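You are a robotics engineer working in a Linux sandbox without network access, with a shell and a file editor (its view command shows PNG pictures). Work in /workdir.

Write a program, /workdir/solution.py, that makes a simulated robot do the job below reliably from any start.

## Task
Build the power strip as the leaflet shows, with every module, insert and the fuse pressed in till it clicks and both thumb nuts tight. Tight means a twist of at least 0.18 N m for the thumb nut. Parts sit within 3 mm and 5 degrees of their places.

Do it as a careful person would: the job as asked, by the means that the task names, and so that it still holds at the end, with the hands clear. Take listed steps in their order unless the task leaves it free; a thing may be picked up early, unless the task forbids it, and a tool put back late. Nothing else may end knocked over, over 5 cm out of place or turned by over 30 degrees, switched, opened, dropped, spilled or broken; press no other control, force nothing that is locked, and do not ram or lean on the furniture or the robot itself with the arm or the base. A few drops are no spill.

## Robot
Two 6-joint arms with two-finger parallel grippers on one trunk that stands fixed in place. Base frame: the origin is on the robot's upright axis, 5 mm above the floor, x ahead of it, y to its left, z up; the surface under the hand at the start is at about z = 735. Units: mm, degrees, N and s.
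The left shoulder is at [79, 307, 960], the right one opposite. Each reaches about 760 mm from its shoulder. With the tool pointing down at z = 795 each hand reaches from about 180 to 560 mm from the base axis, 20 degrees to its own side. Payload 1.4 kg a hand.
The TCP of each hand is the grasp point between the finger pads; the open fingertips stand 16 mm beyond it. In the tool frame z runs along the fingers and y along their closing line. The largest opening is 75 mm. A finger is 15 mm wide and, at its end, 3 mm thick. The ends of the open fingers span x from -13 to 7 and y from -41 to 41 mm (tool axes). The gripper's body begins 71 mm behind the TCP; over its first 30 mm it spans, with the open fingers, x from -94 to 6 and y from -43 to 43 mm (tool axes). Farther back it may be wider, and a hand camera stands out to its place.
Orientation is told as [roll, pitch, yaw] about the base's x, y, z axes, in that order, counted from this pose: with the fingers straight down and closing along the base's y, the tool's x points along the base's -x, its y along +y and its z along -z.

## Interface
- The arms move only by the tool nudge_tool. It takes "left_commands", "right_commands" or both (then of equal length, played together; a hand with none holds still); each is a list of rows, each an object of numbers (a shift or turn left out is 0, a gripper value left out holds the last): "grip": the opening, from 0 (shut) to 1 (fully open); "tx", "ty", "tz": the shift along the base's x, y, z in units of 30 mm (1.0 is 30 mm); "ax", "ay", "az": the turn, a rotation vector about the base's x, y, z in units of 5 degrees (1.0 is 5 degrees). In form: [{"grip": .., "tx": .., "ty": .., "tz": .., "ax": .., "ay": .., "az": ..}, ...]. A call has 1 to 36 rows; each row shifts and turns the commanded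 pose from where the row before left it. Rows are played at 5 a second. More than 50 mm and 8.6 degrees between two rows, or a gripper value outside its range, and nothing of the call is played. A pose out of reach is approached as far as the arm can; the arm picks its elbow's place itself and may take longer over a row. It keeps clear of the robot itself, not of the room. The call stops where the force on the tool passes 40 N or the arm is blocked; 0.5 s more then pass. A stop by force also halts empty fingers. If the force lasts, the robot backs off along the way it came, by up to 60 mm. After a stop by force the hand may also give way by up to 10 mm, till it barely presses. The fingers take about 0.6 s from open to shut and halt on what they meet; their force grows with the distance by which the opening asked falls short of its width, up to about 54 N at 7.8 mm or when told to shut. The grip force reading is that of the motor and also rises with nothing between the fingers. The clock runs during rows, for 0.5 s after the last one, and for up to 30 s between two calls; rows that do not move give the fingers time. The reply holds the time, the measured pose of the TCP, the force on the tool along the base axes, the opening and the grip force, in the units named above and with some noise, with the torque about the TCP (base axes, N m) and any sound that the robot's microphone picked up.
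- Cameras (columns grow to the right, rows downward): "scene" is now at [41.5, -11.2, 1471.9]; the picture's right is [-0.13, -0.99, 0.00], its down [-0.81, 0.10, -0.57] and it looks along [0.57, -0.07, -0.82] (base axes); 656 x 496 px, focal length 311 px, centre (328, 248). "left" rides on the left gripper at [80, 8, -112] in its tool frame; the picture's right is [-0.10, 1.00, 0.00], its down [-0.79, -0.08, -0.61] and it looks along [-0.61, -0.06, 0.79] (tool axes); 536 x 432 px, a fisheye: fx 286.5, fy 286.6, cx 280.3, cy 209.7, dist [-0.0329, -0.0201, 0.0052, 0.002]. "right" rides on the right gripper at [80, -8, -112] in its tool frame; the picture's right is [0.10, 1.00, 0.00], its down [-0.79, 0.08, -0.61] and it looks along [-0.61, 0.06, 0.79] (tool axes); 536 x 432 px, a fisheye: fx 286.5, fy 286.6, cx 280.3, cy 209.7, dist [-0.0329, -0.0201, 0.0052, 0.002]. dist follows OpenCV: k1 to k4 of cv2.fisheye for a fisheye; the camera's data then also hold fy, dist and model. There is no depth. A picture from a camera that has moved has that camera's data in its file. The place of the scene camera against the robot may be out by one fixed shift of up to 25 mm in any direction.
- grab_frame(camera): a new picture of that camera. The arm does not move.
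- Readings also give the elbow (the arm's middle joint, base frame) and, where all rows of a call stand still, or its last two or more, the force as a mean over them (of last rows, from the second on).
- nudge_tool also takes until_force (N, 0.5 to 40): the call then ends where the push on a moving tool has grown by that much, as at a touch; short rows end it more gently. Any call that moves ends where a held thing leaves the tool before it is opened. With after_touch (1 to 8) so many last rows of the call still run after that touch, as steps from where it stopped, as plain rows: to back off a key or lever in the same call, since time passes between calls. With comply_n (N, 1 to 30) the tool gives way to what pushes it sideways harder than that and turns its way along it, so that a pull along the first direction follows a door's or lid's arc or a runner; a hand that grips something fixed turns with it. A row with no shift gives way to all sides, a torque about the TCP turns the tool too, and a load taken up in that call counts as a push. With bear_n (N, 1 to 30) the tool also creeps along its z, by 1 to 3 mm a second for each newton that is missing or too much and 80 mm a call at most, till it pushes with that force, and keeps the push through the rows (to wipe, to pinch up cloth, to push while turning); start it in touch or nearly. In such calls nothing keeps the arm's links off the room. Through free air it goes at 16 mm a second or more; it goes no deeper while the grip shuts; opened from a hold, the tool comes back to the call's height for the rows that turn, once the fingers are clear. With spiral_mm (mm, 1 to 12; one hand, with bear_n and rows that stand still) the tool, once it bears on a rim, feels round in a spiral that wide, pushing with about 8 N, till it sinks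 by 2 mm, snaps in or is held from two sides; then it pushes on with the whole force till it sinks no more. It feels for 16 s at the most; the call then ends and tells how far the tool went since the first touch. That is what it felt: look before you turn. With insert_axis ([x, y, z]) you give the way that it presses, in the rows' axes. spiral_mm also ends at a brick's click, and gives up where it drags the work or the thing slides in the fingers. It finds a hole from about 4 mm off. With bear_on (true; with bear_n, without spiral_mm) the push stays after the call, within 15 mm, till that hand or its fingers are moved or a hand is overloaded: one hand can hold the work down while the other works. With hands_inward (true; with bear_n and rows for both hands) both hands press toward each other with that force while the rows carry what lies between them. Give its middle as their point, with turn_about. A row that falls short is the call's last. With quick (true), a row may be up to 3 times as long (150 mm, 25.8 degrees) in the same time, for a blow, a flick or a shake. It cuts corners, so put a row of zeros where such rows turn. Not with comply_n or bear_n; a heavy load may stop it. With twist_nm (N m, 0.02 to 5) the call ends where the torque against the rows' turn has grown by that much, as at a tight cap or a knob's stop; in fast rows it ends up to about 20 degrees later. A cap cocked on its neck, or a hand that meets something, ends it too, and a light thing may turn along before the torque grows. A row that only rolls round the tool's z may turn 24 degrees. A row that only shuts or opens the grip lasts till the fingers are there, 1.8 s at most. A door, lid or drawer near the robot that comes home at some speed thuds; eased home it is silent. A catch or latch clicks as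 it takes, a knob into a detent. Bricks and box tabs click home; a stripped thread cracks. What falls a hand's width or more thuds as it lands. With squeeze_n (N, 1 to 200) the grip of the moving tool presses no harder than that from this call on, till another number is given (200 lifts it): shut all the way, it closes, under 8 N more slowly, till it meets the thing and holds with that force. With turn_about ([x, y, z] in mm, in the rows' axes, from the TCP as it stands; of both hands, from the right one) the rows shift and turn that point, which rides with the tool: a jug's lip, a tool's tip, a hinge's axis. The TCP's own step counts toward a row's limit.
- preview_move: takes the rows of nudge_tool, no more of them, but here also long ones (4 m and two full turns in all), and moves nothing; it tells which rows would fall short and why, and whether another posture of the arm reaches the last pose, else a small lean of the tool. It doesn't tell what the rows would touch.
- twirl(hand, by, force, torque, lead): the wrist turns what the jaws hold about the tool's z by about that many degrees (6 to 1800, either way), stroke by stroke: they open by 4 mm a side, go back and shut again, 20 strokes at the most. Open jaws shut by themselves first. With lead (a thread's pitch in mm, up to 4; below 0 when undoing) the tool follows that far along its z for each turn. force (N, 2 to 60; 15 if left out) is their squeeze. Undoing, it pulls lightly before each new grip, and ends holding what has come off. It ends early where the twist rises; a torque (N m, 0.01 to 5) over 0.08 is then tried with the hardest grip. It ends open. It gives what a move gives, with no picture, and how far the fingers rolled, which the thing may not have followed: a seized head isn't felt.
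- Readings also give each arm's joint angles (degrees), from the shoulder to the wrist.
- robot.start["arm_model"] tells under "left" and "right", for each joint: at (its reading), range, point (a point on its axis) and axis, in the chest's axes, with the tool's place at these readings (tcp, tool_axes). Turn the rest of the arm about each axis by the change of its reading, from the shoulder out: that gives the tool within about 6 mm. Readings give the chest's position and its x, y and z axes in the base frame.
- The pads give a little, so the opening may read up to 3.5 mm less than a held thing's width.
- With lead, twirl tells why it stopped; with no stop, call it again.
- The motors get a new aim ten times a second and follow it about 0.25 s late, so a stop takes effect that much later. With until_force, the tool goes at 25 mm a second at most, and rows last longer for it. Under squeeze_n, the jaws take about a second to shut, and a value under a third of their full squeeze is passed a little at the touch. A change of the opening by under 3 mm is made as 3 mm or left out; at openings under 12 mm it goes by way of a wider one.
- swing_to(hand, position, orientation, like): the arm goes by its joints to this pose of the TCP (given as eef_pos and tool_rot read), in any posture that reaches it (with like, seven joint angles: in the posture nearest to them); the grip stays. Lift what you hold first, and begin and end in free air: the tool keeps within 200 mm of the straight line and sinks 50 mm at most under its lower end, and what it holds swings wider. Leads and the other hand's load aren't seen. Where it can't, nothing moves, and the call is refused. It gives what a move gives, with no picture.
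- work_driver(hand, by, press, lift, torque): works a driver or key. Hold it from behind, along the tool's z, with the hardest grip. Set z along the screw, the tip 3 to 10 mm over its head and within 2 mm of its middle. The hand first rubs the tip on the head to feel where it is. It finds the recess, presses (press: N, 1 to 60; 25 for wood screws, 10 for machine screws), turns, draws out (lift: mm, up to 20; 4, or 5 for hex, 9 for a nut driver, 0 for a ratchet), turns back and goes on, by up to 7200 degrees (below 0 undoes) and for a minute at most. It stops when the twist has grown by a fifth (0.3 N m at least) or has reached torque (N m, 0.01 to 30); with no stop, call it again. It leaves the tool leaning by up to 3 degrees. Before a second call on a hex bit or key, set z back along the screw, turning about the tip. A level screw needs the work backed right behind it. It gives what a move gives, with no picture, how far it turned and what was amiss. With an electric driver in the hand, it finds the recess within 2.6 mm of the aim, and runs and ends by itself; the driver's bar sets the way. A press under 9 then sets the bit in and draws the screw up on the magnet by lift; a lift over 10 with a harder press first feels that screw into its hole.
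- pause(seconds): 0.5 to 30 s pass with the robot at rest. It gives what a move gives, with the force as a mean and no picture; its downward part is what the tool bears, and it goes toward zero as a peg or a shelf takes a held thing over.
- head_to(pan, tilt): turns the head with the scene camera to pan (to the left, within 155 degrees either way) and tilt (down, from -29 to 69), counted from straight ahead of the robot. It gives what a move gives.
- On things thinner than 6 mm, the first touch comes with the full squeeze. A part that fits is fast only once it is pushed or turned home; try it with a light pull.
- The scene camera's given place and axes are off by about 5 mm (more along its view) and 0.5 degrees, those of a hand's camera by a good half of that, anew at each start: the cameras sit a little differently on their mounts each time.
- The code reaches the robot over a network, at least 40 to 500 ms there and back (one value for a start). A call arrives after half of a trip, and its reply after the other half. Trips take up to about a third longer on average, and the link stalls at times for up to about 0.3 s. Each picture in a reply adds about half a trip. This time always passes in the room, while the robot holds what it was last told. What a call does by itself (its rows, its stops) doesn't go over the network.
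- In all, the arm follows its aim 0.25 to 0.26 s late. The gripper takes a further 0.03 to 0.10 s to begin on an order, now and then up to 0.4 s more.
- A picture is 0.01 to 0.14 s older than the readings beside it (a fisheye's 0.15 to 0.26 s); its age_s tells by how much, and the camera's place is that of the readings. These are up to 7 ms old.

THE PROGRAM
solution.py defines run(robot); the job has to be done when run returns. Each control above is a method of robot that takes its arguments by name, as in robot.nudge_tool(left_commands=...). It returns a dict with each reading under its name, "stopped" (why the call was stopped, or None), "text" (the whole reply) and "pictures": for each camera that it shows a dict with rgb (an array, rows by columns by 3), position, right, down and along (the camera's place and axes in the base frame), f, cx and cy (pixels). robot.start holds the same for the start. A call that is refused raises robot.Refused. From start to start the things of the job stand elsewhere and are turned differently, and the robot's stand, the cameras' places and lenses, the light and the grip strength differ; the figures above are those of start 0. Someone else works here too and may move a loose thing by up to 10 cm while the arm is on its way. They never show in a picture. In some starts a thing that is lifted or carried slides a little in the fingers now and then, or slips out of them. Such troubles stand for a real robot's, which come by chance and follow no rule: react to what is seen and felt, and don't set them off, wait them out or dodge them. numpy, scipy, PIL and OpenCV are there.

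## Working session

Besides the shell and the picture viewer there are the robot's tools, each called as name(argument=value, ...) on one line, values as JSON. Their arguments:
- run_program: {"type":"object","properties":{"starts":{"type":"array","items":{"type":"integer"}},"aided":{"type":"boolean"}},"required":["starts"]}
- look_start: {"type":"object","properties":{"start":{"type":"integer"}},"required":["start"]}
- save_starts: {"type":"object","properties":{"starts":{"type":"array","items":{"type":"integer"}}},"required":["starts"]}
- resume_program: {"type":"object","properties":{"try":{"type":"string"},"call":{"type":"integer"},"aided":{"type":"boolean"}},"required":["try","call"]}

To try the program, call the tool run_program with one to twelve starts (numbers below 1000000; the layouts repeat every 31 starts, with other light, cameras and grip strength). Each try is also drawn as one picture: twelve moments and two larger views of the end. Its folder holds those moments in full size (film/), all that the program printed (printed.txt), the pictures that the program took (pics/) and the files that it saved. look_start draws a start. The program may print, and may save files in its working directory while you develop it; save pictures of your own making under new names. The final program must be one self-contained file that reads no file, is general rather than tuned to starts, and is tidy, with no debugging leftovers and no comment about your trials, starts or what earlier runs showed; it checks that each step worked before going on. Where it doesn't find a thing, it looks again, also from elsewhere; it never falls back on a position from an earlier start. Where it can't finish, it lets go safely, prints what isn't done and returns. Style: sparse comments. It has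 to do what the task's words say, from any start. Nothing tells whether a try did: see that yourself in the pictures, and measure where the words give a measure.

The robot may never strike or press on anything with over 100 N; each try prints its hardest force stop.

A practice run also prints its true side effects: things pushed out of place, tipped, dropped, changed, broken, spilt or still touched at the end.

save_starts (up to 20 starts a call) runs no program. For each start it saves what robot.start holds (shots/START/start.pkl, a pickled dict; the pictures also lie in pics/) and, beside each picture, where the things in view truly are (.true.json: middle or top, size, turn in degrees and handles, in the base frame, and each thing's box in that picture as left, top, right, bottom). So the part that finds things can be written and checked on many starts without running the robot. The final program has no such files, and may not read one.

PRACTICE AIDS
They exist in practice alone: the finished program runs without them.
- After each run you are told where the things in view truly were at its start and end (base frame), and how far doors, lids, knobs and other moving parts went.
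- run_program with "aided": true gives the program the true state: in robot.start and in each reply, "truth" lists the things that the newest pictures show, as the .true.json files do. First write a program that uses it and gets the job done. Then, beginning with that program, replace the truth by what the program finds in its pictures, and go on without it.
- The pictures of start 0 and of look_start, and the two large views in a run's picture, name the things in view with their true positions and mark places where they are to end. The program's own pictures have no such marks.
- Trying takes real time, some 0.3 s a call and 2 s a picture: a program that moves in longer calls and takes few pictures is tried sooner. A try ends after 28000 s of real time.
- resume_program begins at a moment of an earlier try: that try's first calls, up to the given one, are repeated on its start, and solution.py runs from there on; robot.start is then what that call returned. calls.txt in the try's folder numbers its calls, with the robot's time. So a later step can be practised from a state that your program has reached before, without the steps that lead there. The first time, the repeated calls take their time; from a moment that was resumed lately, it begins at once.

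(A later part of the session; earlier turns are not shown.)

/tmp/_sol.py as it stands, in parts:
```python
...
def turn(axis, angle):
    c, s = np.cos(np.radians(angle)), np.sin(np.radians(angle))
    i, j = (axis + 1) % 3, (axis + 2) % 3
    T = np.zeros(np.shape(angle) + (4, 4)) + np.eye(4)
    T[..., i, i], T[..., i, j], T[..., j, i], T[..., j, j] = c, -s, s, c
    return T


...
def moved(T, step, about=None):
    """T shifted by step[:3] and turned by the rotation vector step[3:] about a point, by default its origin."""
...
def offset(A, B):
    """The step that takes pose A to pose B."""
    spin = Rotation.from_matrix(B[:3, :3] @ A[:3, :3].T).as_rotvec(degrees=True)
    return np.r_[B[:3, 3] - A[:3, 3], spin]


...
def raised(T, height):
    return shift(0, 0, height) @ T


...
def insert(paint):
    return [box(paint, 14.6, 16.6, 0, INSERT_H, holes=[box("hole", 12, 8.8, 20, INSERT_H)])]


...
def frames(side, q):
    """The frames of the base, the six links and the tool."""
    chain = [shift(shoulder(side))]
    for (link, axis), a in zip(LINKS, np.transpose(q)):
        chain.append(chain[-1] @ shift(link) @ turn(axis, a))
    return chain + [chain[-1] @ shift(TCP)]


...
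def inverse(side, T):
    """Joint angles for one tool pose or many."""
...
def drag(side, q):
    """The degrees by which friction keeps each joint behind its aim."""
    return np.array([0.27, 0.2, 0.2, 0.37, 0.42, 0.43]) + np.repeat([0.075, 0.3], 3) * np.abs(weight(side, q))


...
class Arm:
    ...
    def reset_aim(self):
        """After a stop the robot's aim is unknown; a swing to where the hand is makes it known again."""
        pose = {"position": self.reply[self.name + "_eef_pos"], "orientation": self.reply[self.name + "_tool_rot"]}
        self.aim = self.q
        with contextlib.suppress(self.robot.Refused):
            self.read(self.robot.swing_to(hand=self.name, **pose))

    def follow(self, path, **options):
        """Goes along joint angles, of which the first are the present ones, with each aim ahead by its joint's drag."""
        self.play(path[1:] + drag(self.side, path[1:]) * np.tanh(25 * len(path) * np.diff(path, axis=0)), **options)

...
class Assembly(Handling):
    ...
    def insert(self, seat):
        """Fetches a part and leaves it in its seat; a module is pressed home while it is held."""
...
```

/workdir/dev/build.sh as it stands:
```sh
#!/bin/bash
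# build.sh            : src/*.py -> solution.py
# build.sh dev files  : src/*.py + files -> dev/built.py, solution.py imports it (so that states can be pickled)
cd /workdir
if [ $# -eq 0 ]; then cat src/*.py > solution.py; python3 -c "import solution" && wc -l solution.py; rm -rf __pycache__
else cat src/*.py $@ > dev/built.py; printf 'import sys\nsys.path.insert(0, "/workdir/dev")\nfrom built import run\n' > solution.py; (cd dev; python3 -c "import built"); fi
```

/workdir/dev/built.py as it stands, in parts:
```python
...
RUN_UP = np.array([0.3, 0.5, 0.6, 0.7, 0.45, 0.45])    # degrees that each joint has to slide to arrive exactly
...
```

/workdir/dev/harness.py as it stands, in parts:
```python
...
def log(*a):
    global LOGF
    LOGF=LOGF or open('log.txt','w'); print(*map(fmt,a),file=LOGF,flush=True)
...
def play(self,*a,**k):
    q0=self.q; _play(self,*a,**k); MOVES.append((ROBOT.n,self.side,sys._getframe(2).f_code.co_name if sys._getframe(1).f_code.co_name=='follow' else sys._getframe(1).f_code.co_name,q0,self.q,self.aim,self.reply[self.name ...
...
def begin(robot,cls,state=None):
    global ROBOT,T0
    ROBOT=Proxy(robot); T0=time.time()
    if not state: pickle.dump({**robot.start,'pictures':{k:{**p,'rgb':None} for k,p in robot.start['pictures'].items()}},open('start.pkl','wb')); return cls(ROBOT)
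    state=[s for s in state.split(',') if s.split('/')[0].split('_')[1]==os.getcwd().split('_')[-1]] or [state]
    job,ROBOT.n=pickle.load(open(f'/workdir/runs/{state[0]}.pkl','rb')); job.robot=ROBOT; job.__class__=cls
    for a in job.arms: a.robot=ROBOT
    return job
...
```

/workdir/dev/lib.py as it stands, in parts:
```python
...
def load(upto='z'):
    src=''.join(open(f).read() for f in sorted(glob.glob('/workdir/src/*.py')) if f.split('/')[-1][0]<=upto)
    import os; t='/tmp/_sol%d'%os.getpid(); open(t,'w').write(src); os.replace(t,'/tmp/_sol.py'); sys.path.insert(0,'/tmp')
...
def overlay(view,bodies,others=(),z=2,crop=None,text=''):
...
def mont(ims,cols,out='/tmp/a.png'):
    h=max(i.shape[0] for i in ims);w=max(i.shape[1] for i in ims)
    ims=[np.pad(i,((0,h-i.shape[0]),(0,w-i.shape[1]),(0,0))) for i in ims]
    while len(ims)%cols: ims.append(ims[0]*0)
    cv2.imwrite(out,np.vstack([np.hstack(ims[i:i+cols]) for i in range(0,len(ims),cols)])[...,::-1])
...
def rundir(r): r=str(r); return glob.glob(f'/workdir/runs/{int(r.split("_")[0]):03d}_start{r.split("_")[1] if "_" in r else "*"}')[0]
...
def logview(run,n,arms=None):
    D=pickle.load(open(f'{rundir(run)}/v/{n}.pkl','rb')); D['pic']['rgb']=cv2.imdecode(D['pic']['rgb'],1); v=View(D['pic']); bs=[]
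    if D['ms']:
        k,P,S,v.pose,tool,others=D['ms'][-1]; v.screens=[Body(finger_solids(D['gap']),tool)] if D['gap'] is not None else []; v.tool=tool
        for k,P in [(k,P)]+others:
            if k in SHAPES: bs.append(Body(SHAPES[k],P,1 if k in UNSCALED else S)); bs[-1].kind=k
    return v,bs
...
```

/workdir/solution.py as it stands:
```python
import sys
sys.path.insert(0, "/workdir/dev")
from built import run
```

```bash
cd /workdir && export OMP_NUM_THREADS=1 && cat > /tmp/t.py <<'E'
import sys; sys.path.insert(0,'/workdir/dev')
from lib import *
R=[]
for r in ('35_0','35_4','35_5','35_9','36_5'):
    M=pickle.load(open(rundir(r)+'/moves.pkl','rb'))
    for n,side,fn,q0,q,aim,F,T,gap in M:
        if fn=='settle':
            P=frames(side,q)[-1]; down=q-inverse(side,raised(P,3)); lag=np.copysign(drag(side,q),down)
            e=offset(frames(side,aim-lag)[-1],P); c=turn(2,-q[0])[:3,:3]
            R.append(np.r_[q[2],c@e[:3],c@e[3:],q-(aim-lag),down,n])
R=np.array(R)
mad=lambda x:1.48*np.median(np.abs(x-np.median(x,0)),0)
for lo,hi in ((20,30),(30,38),(38,45),(45,55),(55,70),(70,90),(90,170)):
    S=R[(R[:,0]>=lo)&(R[:,0]<hi)]; print(lo,hi,len(S),'med',np.median(S[:,1:13],0),'\n       sd',mad(S[:,1:13]))
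for r in R[-200:]:
    if 653<=r[-1]<=675: print(r)
E
python3 /tmp/t.py
```

```text
20 30 10 med [-0.91  0.93 -1.15 -0.17  0.47  0.18  0.03  1.08 -1.96  1.43  0.15 -0.05] 
       sd [1.5  1.98 3.84 0.2  0.5  0.25 0.19 0.62 1.17 0.85 0.1  0.09]
30 38 70 med [-1.56  0.79 -5.08 -0.32  0.46  0.02  0.1   0.59 -0.16  0.2   0.24  0.03] 
       sd [2.08 3.04 5.81 0.49 0.63 0.5  0.38 0.76 1.35 0.91 0.38 0.54]
38 45 84 med [-1.65  2.38 -5.86 -0.51  0.39 -0.16  0.49  0.56  0.33 -0.28  0.79  0.53] 
       sd [1.71 2.92 3.89 0.59 0.48 0.45 0.27 0.56 0.86 0.71 0.47 0.63]
45 55 344 med [-1.26  1.52 -4.68 -0.1   0.2  -0.2   0.3   0.21  0.68 -0.56  0.1   0.31] 
       sd [1.42 2.79 2.09 0.63 0.45 0.4  0.35 0.48 0.88 0.71 0.83 0.53]
55 70 159 med [-0.95  0.52 -3.15 -0.47  0.23 -0.39  0.24  0.28  0.1  -0.22  0.66  0.67] 
       sd [1.75 3.83 2.5  0.65 0.41 0.43 0.37 0.39 0.64 0.45 0.82 0.52]
70 90 42 med [-1.23  0.02 -2.37 -0.2   0.21 -0.1   0.03  0.17  0.21 -0.2   0.17  0.06] 
       sd [1.1  4.07 0.96 0.5  0.24 0.35 0.41 0.2  0.37 0.31 0.51 0.26]
90 170 73 med [-0.92  0.17 -1.7  -0.07  0.22 -0.09  0.03  0.17  0.19 -0.1   0.08  0.13] 
       sd [0.84 3.09 1.46 0.42 0.29 0.37 0.38 0.23 0.25 0.33 0.71 0.64]
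[ 39.75  -1.09   2.34  -3.2   -0.91   0.19  -0.48   0.54   0.49  -0.1    0.28   1.12   0.92   0.     0.1    0.48  -0.58   0.     0.   653.  ]
[ 40.4   -0.29   4.75  -4.46  -0.08   0.32   0.63   0.51   0.29   0.42  -0.48   0.05  -0.16   0.     0.1    0.48  -0.58  -0.    -0.   654.  ]
[ 39.87  -0.65   1.69  -4.02  -0.95   0.1   -0.47   0.49   0.51   0.07  -0.05   1.16   0.82   0.     0.1    0.49  -0.59   0.     0.   655.  ]
[ 40.81  -1.03   2.14  -5.31  -0.96   0.06  -0.33   0.54   0.19   1.01  -0.77   1.15   0.71   0.     0.11   0.47  -0.58   0.     0.   656.  ]
[ 38.69   0.85   2.08  -3.53  -1.02  -0.12  -0.68   0.56   0.98  -0.93   0.4    1.29   1.11   0.     0.08   0.52  -0.6    0.     0.   659.  ]
[ 40.87  -1.13   1.94  -3.87  -0.92  -0.03  -0.64   0.51   0.14   0.76  -0.4    1.17   1.04   0.     0.1    0.48  -0.58   0.     0.   660.  ]
[ 42.99  -2.42   2.67  -5.78  -0.65  -0.12  -0.18   0.49  -0.88   3.18  -2.12   0.8    0.58   0.     0.12   0.44  -0.56   0.     0.   661.  ]
[ 38.9   -0.27   5.    -4.18   0.08   0.04  -0.12   0.52   0.36   0.19  -0.11   0.08   0.75   0.     0.08   0.53  -0.61  -0.     0.   662.  ]
[ 40.51  -0.43   2.06  -0.96  -0.96  -0.4   -0.46   0.53  -0.5    1.43  -0.9    1.17   0.84   0.     0.09   0.5   -0.59   0.     0.   666.  ]
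[ 39.11  -0.18   3.91  -6.23  -0.14   0.07  -0.23   0.47   0.6    0.23  -0.36   0.3    0.76   0.     0.1    0.49  -0.59  -0.     0.   667.  ]
[ 39.36   0.03   0.55  -7.21  -1.11   0.08  -0.44   0.41   0.85   0.16  -0.59   1.28   0.65   0.     0.1    0.48  -0.58   0.     0.   668.  ]
[ 38.78   0.48   2.31  -2.78  -1.09   0.25   0.25   0.57   0.75  -0.65   0.18   1.13   0.05   0.     0.08   0.53  -0.61   0.    -0.   669.  ]
[ 42.05  -2.63   6.72  -8.25  -0.06   0.22  -0.07   0.74  -0.24   2.3   -1.37   0.25   0.91   0.     0.12   0.45  -0.57  -0.     0.   672.  ]
[ 42.26  -3.86   4.48  -7.42  -0.65   0.31  -0.04   0.68  -0.79   3.32  -1.9    0.81   0.63   0.     0.12   0.45  -0.57   0.     0.   673.  ]
[ 37.88   0.54   1.44  -5.12  -0.62  -0.1   -0.52   0.36   0.73  -0.16  -0.25   0.81   0.82   0.     0.07   0.55  -0.61   0.     0.   674.  ]
[ 40.15  -2.29   0.36  -8.68  -0.88   0.38  -0.47   0.32   0.34   1.4   -1.03   1.05   0.65   0.     0.1    0.48  -0.58   0.     0.   675.  ]
```

```bash
cd /workdir && cat > dev/e6.py <<'E'
def run(robot):
    job=begin(robot,Assembly); arm=job.arms[0]; rng=np.random.default_rng(1); out=[]
    for q in ([-41.5,50,40,76,32,62],):
        q=np.array(q,float); arm.follow(np.linspace(arm.q,q,14),rest=3); arm.reset_aim()
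        P=frames(1,q)[-1]
        for mode in ('same4','j4','j2','j8','j4rest','j16'):
            res=[]
            for k in range(6 if mode=='same4' else 12):
                G=P if mode=='same4' else moved(P,rng.normal(0,[.6,.6,.6,.2,.2,.2]))
                step=int(mode.strip('samejrt')); path=np.array([inverse(1,raised(G,h)) for h in np.arange(16,-1,-step)])
                s=np.sign(path[-1]-path[0]+1e-6); lag=s*drag(1,q); run_=s*RUN_UP
                arm.play([path[0]-run_-lag,path[0]-run_-lag,path[0]-run_+lag,*(path+lag)],rest=4*('rest' in mode))
                c=turn(2,-q[0])[:3,:3]; e=offset(G,arm.pose); res.append(np.r_[c@e[:3],c@e[3:],arm.q-path[-1]]); out.append((mode,G,arm.pose,arm.aim,arm.q))
            res=np.array(res); log(mode,'mean',str(res.mean(0)),'\n   sd',str(res.std(0)))
            if mode in('same4','j4'): log(str(res))
    pickle.dump(out,open('out.pkl','wb'))
E
dev/build.sh dev/harness.py dev/e6.py
```

```text
(no output)
```

run_program(starts=[5], aided=true)

```text
start 5: the program crashed; ended at 7 s after 4 calls; force stops 0; side effects: none; picture: runs/037_start5/film.png
truly, at the start (base frame, mm): module channel middle [470.0, 6.0, 770.0], turned -106.0 degrees; end block middle [628.0, 205.0, 759.0], turned 176.0 degrees; end block middle [474.0, -218.0, 759.0], turned 55.0 degrees; strip cover middle [363.0, 28.0, 754.0], turned -108.0 degrees; fuse module middle [472.0, -301.0, 761.0], turned -18.0 degrees; mains module middle [543.0, 327.0, 761.0], turned -31.0 degrees; mains module middle [543.0, -159.0, 761.0], turned -125.0 degrees; mains module middle [380.0, -302.0, 761.0], turned -141.0 degrees; charger module middle [463.0, 306.0, 761.0], turned 86.0 degrees; data module middle [502.0, 431.0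, 761.0], turned 151.0 degrees; data insert middle [390.0, 252.0, 751.0], turned 0.0 degrees; data insert middle [453.0, 232.0, 751.0], turned 56.0 degrees; fuse carrier middle [262.0, -211.0, 752.0], turned -141.0 degrees; thumb nut middle [323.0, -174.0, 752.0], turned 172.0 degrees; thumb nut middle [278.0, -44.0, 752.0], turned 167.0 degrees; fuse block middle [291.0, -310.0, 754.0], turned -103.0 degrees
truly, at the end (base frame, mm): module channel middle [470.0, 6.0, 770.0], turned -106.0 degrees; end block middle [628.0, 205.0, 759.0], turned 176.0 degrees; end block middle [474.0, -218.0, 759.0], turned 55.0 degrees; strip cover middle [363.0, 28.0, 754.0], turned -108.0 degrees; fuse module middle [472.0, -301.0, 761.0], turned -18.0 degrees; mains module middle [543.0, 327.0, 761.0], turned -31.0 degrees; mains module middle [543.0, -159.0, 761.0], turned -125.0 degrees; mains module middle [380.0, -302.0, 761.0], turned -141.0 degrees; charger module middle [463.0, 306.0, 761.0], turned 86.0 degrees; data module middle [502.0, 431.0, 761.0], turned 151.0 degrees; data insert middle [390.0, 252.0, 751.0], turned 0.0 degrees; data insert middle [453.0, 232.0, 751.0], turned 56.0 degrees; fuse carrier middle [262.0, -211.0, 752.0], turned -141.0 degrees; thumb nut middle [323.0, -174.0, 752.0], turned 172.0 degrees; thumb nut middle [278.0, -44.0, 752.0], turned 167.0 degrees; fuse block middle [291.0, -310.0, 754.0], turned -103.0 degrees
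Traceback (most recent call last):
  File "/workdir/dev/built.py", line 2072, in run
    arm.play([path[0]-run_-lag,path[0]-run_-lag,path[0]-run_+lag,*(path+lag)],rest=4*('rest' in mode))
    ~~~~~~~~^^^^^^^^^^^^^^^^^^^^^^^^^^^^^^^^^^^^^^^^^^^^^^^^^^^^^^^^^^^^^^^^^^^^^^^^^^^^^^^^^^^^^^^^^^
  File "/workdir/dev/built.py", line 2002, in play
    q0=self.q; _play(self,*a,**k); MOVES.append((ROBOT.n,self.side,sys._getframe(2).f_code.co_name if sys._getframe(1).f_code.co_name=='follow' else sys._getframe(1).f_code.co_name,q0,self.q,self.aim,self.reply[self.name+'_force'],self.reply[self.name+'_ft_torque'],self.gap))
               ~~~~~^^^^^^^^^^^^^
  File "/workdir/dev/built.py", line 681, in play
    raise Trouble(f"the {self.name} arm stopped short: {complaint}")
built.Trouble: the left arm stopped short: ['row 1 (row 1: the arm would meet the other arm; short by 28.0 mm and 3.0 degrees)']
```

```bash
cd /workdir && cat runs/037*/log.txt
```

```text
   !call 3 nudge_tool {'left hand out of reach, approached as far as the arm can': 'row 1 (row 1: the arm would meet the other arm; short by 28.0 mm and 3.0 degrees)'}
TROUBLE 4 the left arm stopped short: ['row 1 (row 1: the arm would meet the other arm; short by 28.0 mm and 3.0 degrees)']
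```

```bash
cd /workdir && sed -i 's/\[-41.5,50,40,76,32,62\]/[-10,50,40,76,32,62]/' dev/e6.py && dev/build.sh dev/harness.py dev/e6.py
```

```text
(no output)
```

run_program(starts=[5], aided=true)

```text
start 5: the program ran to its end; ended at 156 s after 68 calls; force stops 0; side effects: none; picture: runs/038_start5/film.png
truly, at the start (base frame, mm): module channel middle [470.0, 6.0, 770.0], turned -106.0 degrees; end block middle [628.0, 205.0, 759.0], turned 176.0 degrees; end block middle [474.0, -218.0, 759.0], turned 55.0 degrees; strip cover middle [363.0, 28.0, 754.0], turned -108.0 degrees; fuse module middle [472.0, -301.0, 761.0], turned -18.0 degrees; mains module middle [543.0, 327.0, 761.0], turned -31.0 degrees; mains module middle [543.0, -159.0, 761.0], turned -125.0 degrees; mains module middle [380.0, -302.0, 761.0], turned -141.0 degrees; charger module middle [463.0, 306.0, 761.0], turned 86.0 degrees; data module middle [502.0, 431.0, 761.0], turned 151.0 degrees; data insert middle [390.0, 252.0, 751.0], turned 0.0 degrees; data insert middle [453.0, 232.0, 751.0], turned 56.0 degrees; fuse carrier middle [262.0, -211.0, 752.0], turned -141.0 degrees; thumb nut middle [323.0, -174.0, 752.0], turned 172.0 degrees; thumb nut middle [278.0, -44.0, 752.0], turned 167.0 degrees; fuse block middle [291.0, -310.0, 754.0], turned -103.0 degrees
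truly, at the end (base frame, mm): module channel middle [470.0, 6.0, 770.0], turned -106.0 degrees; end block middle [628.0, 205.0, 759.0], turned 176.0 degrees; end block middle [474.0, -218.0, 759.0], turned 55.0 degrees; strip cover middle [363.0, 28.0, 754.0], turned -108.0 degrees; fuse module middle [472.0, -301.0, 761.0], turned -18.0 degrees; mains module middle [543.0, 327.0, 761.0], turned -31.0 degrees; mains module middle [543.0, -159.0, 761.0], turned -125.0 degrees; mains module middle [380.0, -302.0, 761.0], turned -141.0 degrees; charger module middle [463.0, 306.0, 761.0], turned 86.0 degrees; data module middle [502.0, 431.0, 761.0], turned 151.0 degrees; data insert middle [390.0, 252.0, 751.0], turned 0.0 degrees; data insert middle [453.0, 232.0, 751.0], turned 56.0 degrees; fuse carrier middle [262.0, -211.0, 752.0], turned -141.0 degrees; thumb nut middle [323.0, -174.0, 752.0], turned 172.0 degrees; thumb nut middle [278.0, -44.0, 752.0], turned 167.0 degrees; fuse block middle [291.0, -310.0, 754.0], turned -103.0 degrees
```

```bash
cd /workdir && cat runs/038*/log.txt
```

```text
same4 mean [-0.3   0.3  -0.06  0.01  0.05 -0.06  0.03  0.02 -0.04  0.13  0.01  0.12] 
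   sd [0.53 0.31 0.58 0.14 0.08 0.07 0.08 0.26 0.53 0.27 0.15 0.06]
[[-0.58  0.05 -0.2   0.18  0.05 -0.15 -0.05 -0.06  0.09  0.1  -0.15  0.17]
 [ 0.42  0.12 -0.2   0.21 -0.03 -0.09 -0.05  0.23 -0.42  0.22 -0.19  0.11]
 [-1.03  0.27  0.4  -0.1  -0.07 -0.15  0.07 -0.45  0.76 -0.26  0.15  0.23]
 [-0.79  0.11 -1.2  -0.11  0.19 -0.02  0.05 -0.12  0.49 -0.15  0.12  0.05]
 [ 0.07  0.98  0.3  -0.17  0.07  0.04  0.17  0.22 -0.45  0.36  0.19  0.1 ]
 [ 0.09  0.27  0.5   0.05  0.08 -0.01  0.02  0.3  -0.68  0.49 -0.04  0.04]]
j4 mean [ 0.14 -0.02 -0.76 -0.03  0.01  0.01  0.01 -0.    0.18 -0.18  0.03 -0.01] 
   sd [0.5  0.55 1.05 0.06 0.15 0.08 0.07 0.5  1.07 0.7  0.07 0.1 ]
[[ 0.92  0.12  1.1   0.07 -0.18  0.   -0.01  0.23 -0.67  0.27 -0.07  0.  ]
 [-0.24 -0.04 -0.72 -0.06 -0.05  0.04  0.01 -0.33  0.79 -0.53  0.05 -0.05]
 [-0.75  0.12 -1.71 -0.05 -0.21  0.02  0.03 -0.95  2.17 -1.43  0.05 -0.01]
 [ 0.61  0.62 -1.7  -0.07 -0.17 -0.06  0.1  -0.17  0.74 -0.66  0.1   0.17]
 [-0.03  1.09 -2.19  0.02  0.09  0.19  0.12 -0.18  0.82 -0.6  -0.03 -0.08]
 [-0.18 -0.32  0.03 -0.02 -0.07  0.12 -0.04 -0.35  0.65 -0.46 -0.02 -0.18]
 [-0.42 -0.24  0.7  -0.04  0.13  0.04 -0.02  0.09 -0.33  0.33  0.02 -0.08]
 [-0.09 -0.2  -1.84 -0.02 -0.04 -0.05 -0.01 -0.31  1.   -0.72  0.03  0.03]
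 [ 0.2  -1.27 -0.59 -0.08  0.18 -0.03 -0.12  0.37 -0.55  0.3   0.06 -0.12]
 [ 0.67  0.31 -1.45 -0.14  0.17  0.01  0.08  0.49 -0.55  0.26  0.15  0.04]
 [ 0.16 -0.29 -1.11  0.09 -0.   -0.01 -0.07 -0.05  0.33 -0.3  -0.1  -0.03]
 [ 0.84 -0.16  0.39 -0.04  0.25 -0.13 -0.    1.12 -2.19  1.39  0.07  0.14]]
j2 mean [ 0.01  0.58 -0.59 -0.02  0.09  0.09  0.07  0.07  0.01 -0.    0.01 -0.03] 
   sd [0.5  0.37 0.98 0.08 0.2  0.08 0.04 0.29 0.55 0.41 0.08 0.07]
j8 mean [ 0.45 -0.11 -0.56 -0.06 -0.1   0.    0.01 -0.05  0.24 -0.3   0.06 -0.01] 
   sd [0.75 0.74 0.86 0.09 0.17 0.1  0.09 0.47 0.9  0.55 0.11 0.11]
j4rest mean [-0.31  0.24 -0.92 -0.09  0.07  0.06  0.06 -0.15  0.49 -0.29  0.09 -0.03] 
   sd [0.69 0.4  0.84 0.11 0.13 0.1  0.05 0.29 0.59 0.4  0.12 0.12]
j16 mean [-0.08  0.11 -1.98 -0.16  0.1   0.1   0.06 -0.13  0.72 -0.54  0.14 -0.09] 
   sd [1.05 0.73 1.59 0.09 0.15 0.12 0.08 0.57 1.21 0.69 0.09 0.09]
```

```bash
cd /workdir
cat > /tmp/t.py <<'E'
import re,glob,collections
for r in ('035_start0','035_start4','035_start5','035_start9'):
    print(r); ev=[];out=''
    for l in open(f'/workdir/runs/{r}/log.txt'):
        m=re.search(r'(lower|press) \(\d+\) (F\d+ )?\[(.*)\]',l)
        if m:
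            x,y,z=map(float,m[3].split())
            if m[1]=='lower': out+=' | %.1f,%.1f@%.0f'%(x,y,z)
            else: out+='>%.0f'%z
        if 'CHECKPOINT' in l: print(' ',l.split()[3],out[:700].replace('0.','.')); out=''
E
python3 /tmp/t.py
```

```text
035_start0
  survey 
  fuse  | .5,-2.9@13>10>7 | -1.4,4.6@6>6>1
  white  | -.7,-.1@35>16>14 | -.5,.4@22>24 | 7.5,7.0@37>38 | 2.7,-2.6@37>36 | .7,1.4@37>38 | -.3,1.6@22>24 | 6.6,4.8@37>37 | .5,-2.6@36>14>15 | -.9,-2.7@15>16 | -.3,2.9@21>22 | -.6,.4@12>-0
  red  | -.0,-.4@21>21 | 1.1,.9@21>21 | -.1,-.6@21>21 | .3,.8@21>21 | .1,.9@21>21 | .6,-.7@21>22 | -.2,1.1@21>22 | .2,.6@21>22 | -.1,-.5@21>22 | .1,1.5@21>21 | .2,-.3@21>22 | .7,1.9@14>15 | .7,-.1@20>21 | .2,.8@20>20 | .4,3.0@20>20 | -.6,-1.1@20>20 | 1.7,.6@8>1
035_start4
  survey 
  fuse  | -.0,.1@8>0>-2
  white  | -.1,.3@12>4>0
  red  | .3,1.9@24>20>20 | .7,-.6@10>5>2>0
  white  | .0,-.1@23>13>13 | 1.1,.2@13>6>4>2>2>2>0>-3>-4 | -.4,.7@33>18>18 | -.2,.8@19>19 | -2.1,2.3@32>33 | -1.1,-.3@32>32 | -.0,-.0@33>32 | -.5,1.1@32>32 | 2.0,.3@19>19 | 1.4,-1.1@19>19 | 1.7,-.4@19>20 | 2.0,.5@20>19 | -.6,1.4@32>31 | 1.5,.1@19>17 | 1.5,-2.5@20>18 | 1.3,-.2@19>17 | 1.6,1.2@19>18 | .5,.4@32>32 | 2.3,1.9@32>18>18 | 2.6,.6@19>18 | 3.1,1.3@19>17 | 3.0,.9@19>18 | 1.0,1.3@11>6>4>2>0
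  charger  | .7,.6@21>21 | .6,.7@21>21 | .4,1.1@20>20 | 1.3,.6@21>20 | -.6,1.6@20>22 | -.2,.8@32>20>19 | .5,.2@21>20 | -1.5,2.8@20>20 | .5,.6@21>20 | .3,-.2@21>20 | 1.2,2.3@13>11 | 1.8,1.9@13>11 | 1.0,2.2@20>22 | .1,-.3@21>20 | .9,2.7@21>20 | .5,-1.9@28>19>18 | .0,-.0@20>20 | -.0,-.7@20>20 | .6,-1.7@20>19 | .8,-.3@20>19 | -.9,-1.5@34>33 | 2.0,.4@20>21 | 1.3,-2.2@20>20 | -.3,-.3@21>21 | 1.2,-1.9@21>20 | 1.5,.9@21>20 | .8,1.5@20>20 | .4,-.7@20>21 | .7,1.0@21>20 | .3,4.8@21>21 | -1.3,-.2@34>34 | 2.6,.5@11 | .4,-1.1@29>20>20 | .8,.3@20>20 | .6,2.3@20>19 | .2,.8@20>20 | 1.0,2.3@20>19 | .6,1.0@20>20 | 1.0,.6@20>20 | .9,-.8@20>20 | .8,.1@20>19 | 1.3,.2@20>20
  data  | 2.7,1.4@20>14>14 | 1.9,-.0@11>5>2>0
035_start5
  survey 
  fuse  | -.1,.9@11>4>4>1
  white  | -.3,-.3@20>21 | -.6,.6@20>21 | -.1,1.2@20>22 | -.2,.4@20>21 | -.5,3.7@20>21 | -1.7,.0@10>5>4>1
  red  | 1.3,.3@20>20 | 1.1,-.6@20>21 | .9,-.3@20>20 | 3.4,-.6@33>33 | .7,.9@20>20 | .8,-.8@20>20 | -.4,-.5@18>9>9 | .0,.1@6>1
  white  | .3,-.2@11>6>5>5>1
  charger  | .1,.9@25>21>21 | .3,-1.1@21>22 | -.2,.9@21>21 | -.0,.3@22>22 | .6,-.2@21>22 | 2.2,2.6@34>21>22 | .3,.0@21>21 | -.2,.3@12>6>1
  data  | .3,3.0@23>21 | 1.1,.4@11>4>1
035_start9
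  survey 
  fuse  | 1.5,.3@11>9 | -2.4,3.0@13>13 | -1.4,.0@8>8 | 1.6,-3.2@12>12 | .5,-.6@7>4>1
  white  | -.2,-1.3@12>13 | -2.0,1.0@19>20 | -.5,1.1@22>6>7 | -6.0,5.9@31>33 | -1.9,-1.1@18>20 | .3,1.6@12>12 | 1.5,-.2@11>12 | -5.3,2.1@31>32 | .7,-1.4@27>11>11 | .9,.9@12>12 | -.8,1.9@18>17 | 1.9,.1@12>10 | 1.2,-2.4@8>-1
  red  | .8,.1@8>8 | .0,3.3@13>13 | .2,.1@11>5>4>-0
  white  | 1.5,-.6@10>3>2>-2
  charger  | -2.0,.3@9>4>3>-1
  data  | -.1,-.0@11>5>2>0
```

```bash
cd /workdir && export OMP_NUM_THREADS=1 && V=1 python3 dev/lg.py 035_0 277 413 | cut -c1-3000
```

```text
 @277 cha .92 440 @277 whi .78 85 [0 .9 0] 277 admit (1) [0 0 .8 0 0 0] [-1.8 -1.6 -.4] 2
== 277 white 597s
277 take red right at [436 -284 735] w 45.9 lean 12 -> 12 [511 -83.2 741] final 5.8 @281 cha .82 309 [2.1 .3 .2] @281 red .98 208 [-.2 .4 .6] s3[-.5 -1.2 -1.9] gap 45.1 [-1.4 -1.8 .1] @290 cha .92 590 [-.2 -.4 -.5] @290 red .96 190 [.2 -1.6 -.2] @292 cha .91 632 @292 red .98 187 s4[.4 -.6 -2] 299L[0 -.4 21.1] F10[2.6 .4 21.4] s4[-1.1 .3 -2.4] 305L[1.1 .9 21] F10[2.4 1.5 21.4] s4[0 -.2 -1.3] 311L[-.1 -.6 20.7] F10[1.7 -.1 21.2] s3[-.1 .5 1.1] 316L[.3 .8 21.1] F10[-1.3 -.5 21.1] s3[-.1 -.2 -.9] 321L[.1 .9 20.9] F10[.3 .4 21.1] @325 cha .85 594 @325 red .97 186 s4[1 -1.1 -1.7] 332L[.6 -.7 20.9] F15[3.2 .2 21.6] s1[.4 .5 -1] 335L[-.2 1.1 21] F15[.5 -.3 22.4] s3[.2 .5 .1] 340L[.2 .6 21] F15[.4 -.5 22] s4[.1 -.5 -.7] 346L[-.1 -.5 20.9] F15[-1.4 -2.9 21.6] s4[-1.5 .8 .9] 353L[.1 1.5 20.8] F15[.9 1.4 21.2] @357 cha .90 629 @357 red .95 187 s4[-1 -1 -2.8] 364L[.2 -.3 21.1] F19[1.5 -1.1 22.3] s4[1.5 .9 3.8] 372L[.7 1.9 14.1] F19[.9 .4 14.6] s4[-.2 1.6 1.9] 378L[.7 -.1 19.6] F19[2.7 -.6 20.9] s4[-1.9 .4 -1.5] 384L[.2 .8 20] F19[-.3 .2 19.8] s4[-2.6 2 0] 390L[.4 3 20.2] F19[2.3 3.2 20.5] @394 cha .88 650 @394 red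 .82 160 s3[-.1 -.2 -1.3] 400L[-.6 -1.1 19.5] F24[-.1 -.9 20.5] s4[1.2 .5 .8] 408L[1.7 .6 7.6] *snap* F24[2.7 1 1] @413 cha .81 757 [-.7 -.2 -.1] @413 red .76 137 [-.1 -.4 .1] 413 admit (1) [-.1 -.1 -.3 0 0 0] [0 -1.8 .9] 2
== 413 red 936s 413 fingertips (0) right 0
```

```bash
cd /workdir && export OMP_NUM_THREADS=1 && cat > /tmp/t.py <<'E'
import sys; sys.path.insert(0,'/workdir/dev')
from lib import *
ims=[]
for n in (281,325):
    v,bs=logview('35_0',n); c=(190,70,370,260)
    ims+= [overlay(v,[],z=3,crop=c,text=str(n))]
ims+=[overlay(v,bs,z=3,crop=c)]
mont(ims,3)
E
python3 /tmp/t.py
```

```text
(no output)
```

View /tmp/a.png

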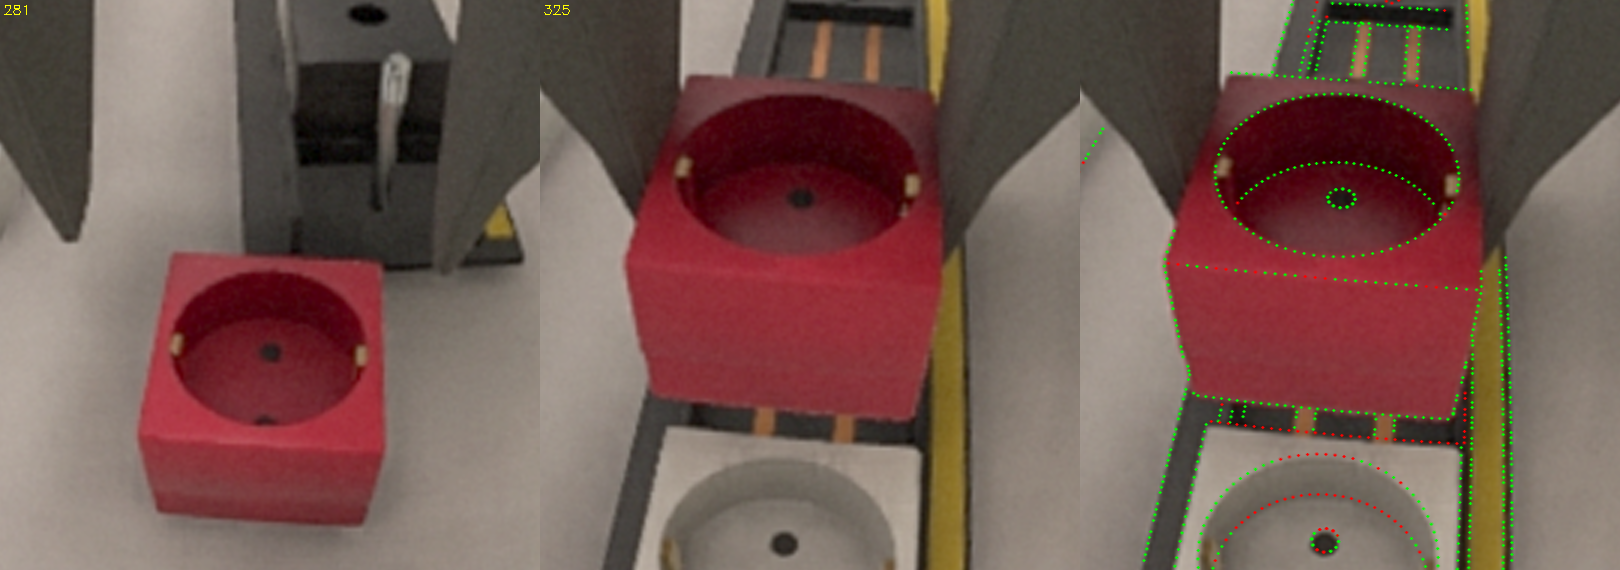

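```bash
cd /workdir && export OMP_NUM_THREADS=1 && grep -n -B7 -A1 "TROUBLE.*stopped short" runs/035_start4/log.txt | cut -c1-330 | grep -v "see " | head -50
```

```text
182-   272 press (1) F16 [3.7 -0.4 2.4]
183-   273 press (1) F20 [3.4 -1.4 2.4]
184-   274 press (1) F24 [3.1 -1.5 0.4]
185-   275 press (1) F28 [3.3 -3.1 -3.3]
186-   276 press (1) F32 [4.0 -2.9 -3.5]
187-   !call 277 nudge_tool {'stopped': 'stopped in row 2 (left hand): the force on the tool passed its limit at 40 N (the readings are from after the stop); the commanded pose is now the measured one', 'stops so far': '1, the hardest at 40 N', 'stopped in row 2 (left hand)': 'the force on the tool passed its limit at 40 N (the 
188-   !call 278 swing_to {'stops so far': '1, the hardest at 40 N'}
189:TROUBLE 278 the left arm stopped short: stopped in row 2 (left hand): the force on the tool passed its limit at 40 N (the readings are from after the stop); the commanded pose is now the measured one
190-278 recover
--
868-   !call 737 nudge_tool {'stops so far': '1, the hardest at 40 N'}
869-   !call 738 nudge_tool {'stops so far': '1, the hardest at 40 N'}
870-   !call 739 nudge_tool {'stops so far': '1, the hardest at 40 N'}
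871-   !call 740 nudge_tool {'stops so far': '1, the hardest at 40 N'}
872-   740 lower (4) [2.6 0.5 11.1]
873-   !call 741 nudge_tool {'stopped': 'stopped in row 4 (left hand): the force on the tool passed its limit at 40 N (the readings are from after the stop); the commanded pose is now the measured one', 'heard': 'snap', 'stops so far': '2, the hardest at 40 N', 'stopped in row 4 (left hand)': 'the force on the tool passed its li
874-   !call 742 swing_to {'stops so far': '2, the hardest at 40 N'}
875:TROUBLE 742 the left arm stopped short: stopped in row 4 (left hand): the force on the tool passed its limit at 40 N (the readings are from after the stop); the commanded pose is now the measured one
876-742 recover
```

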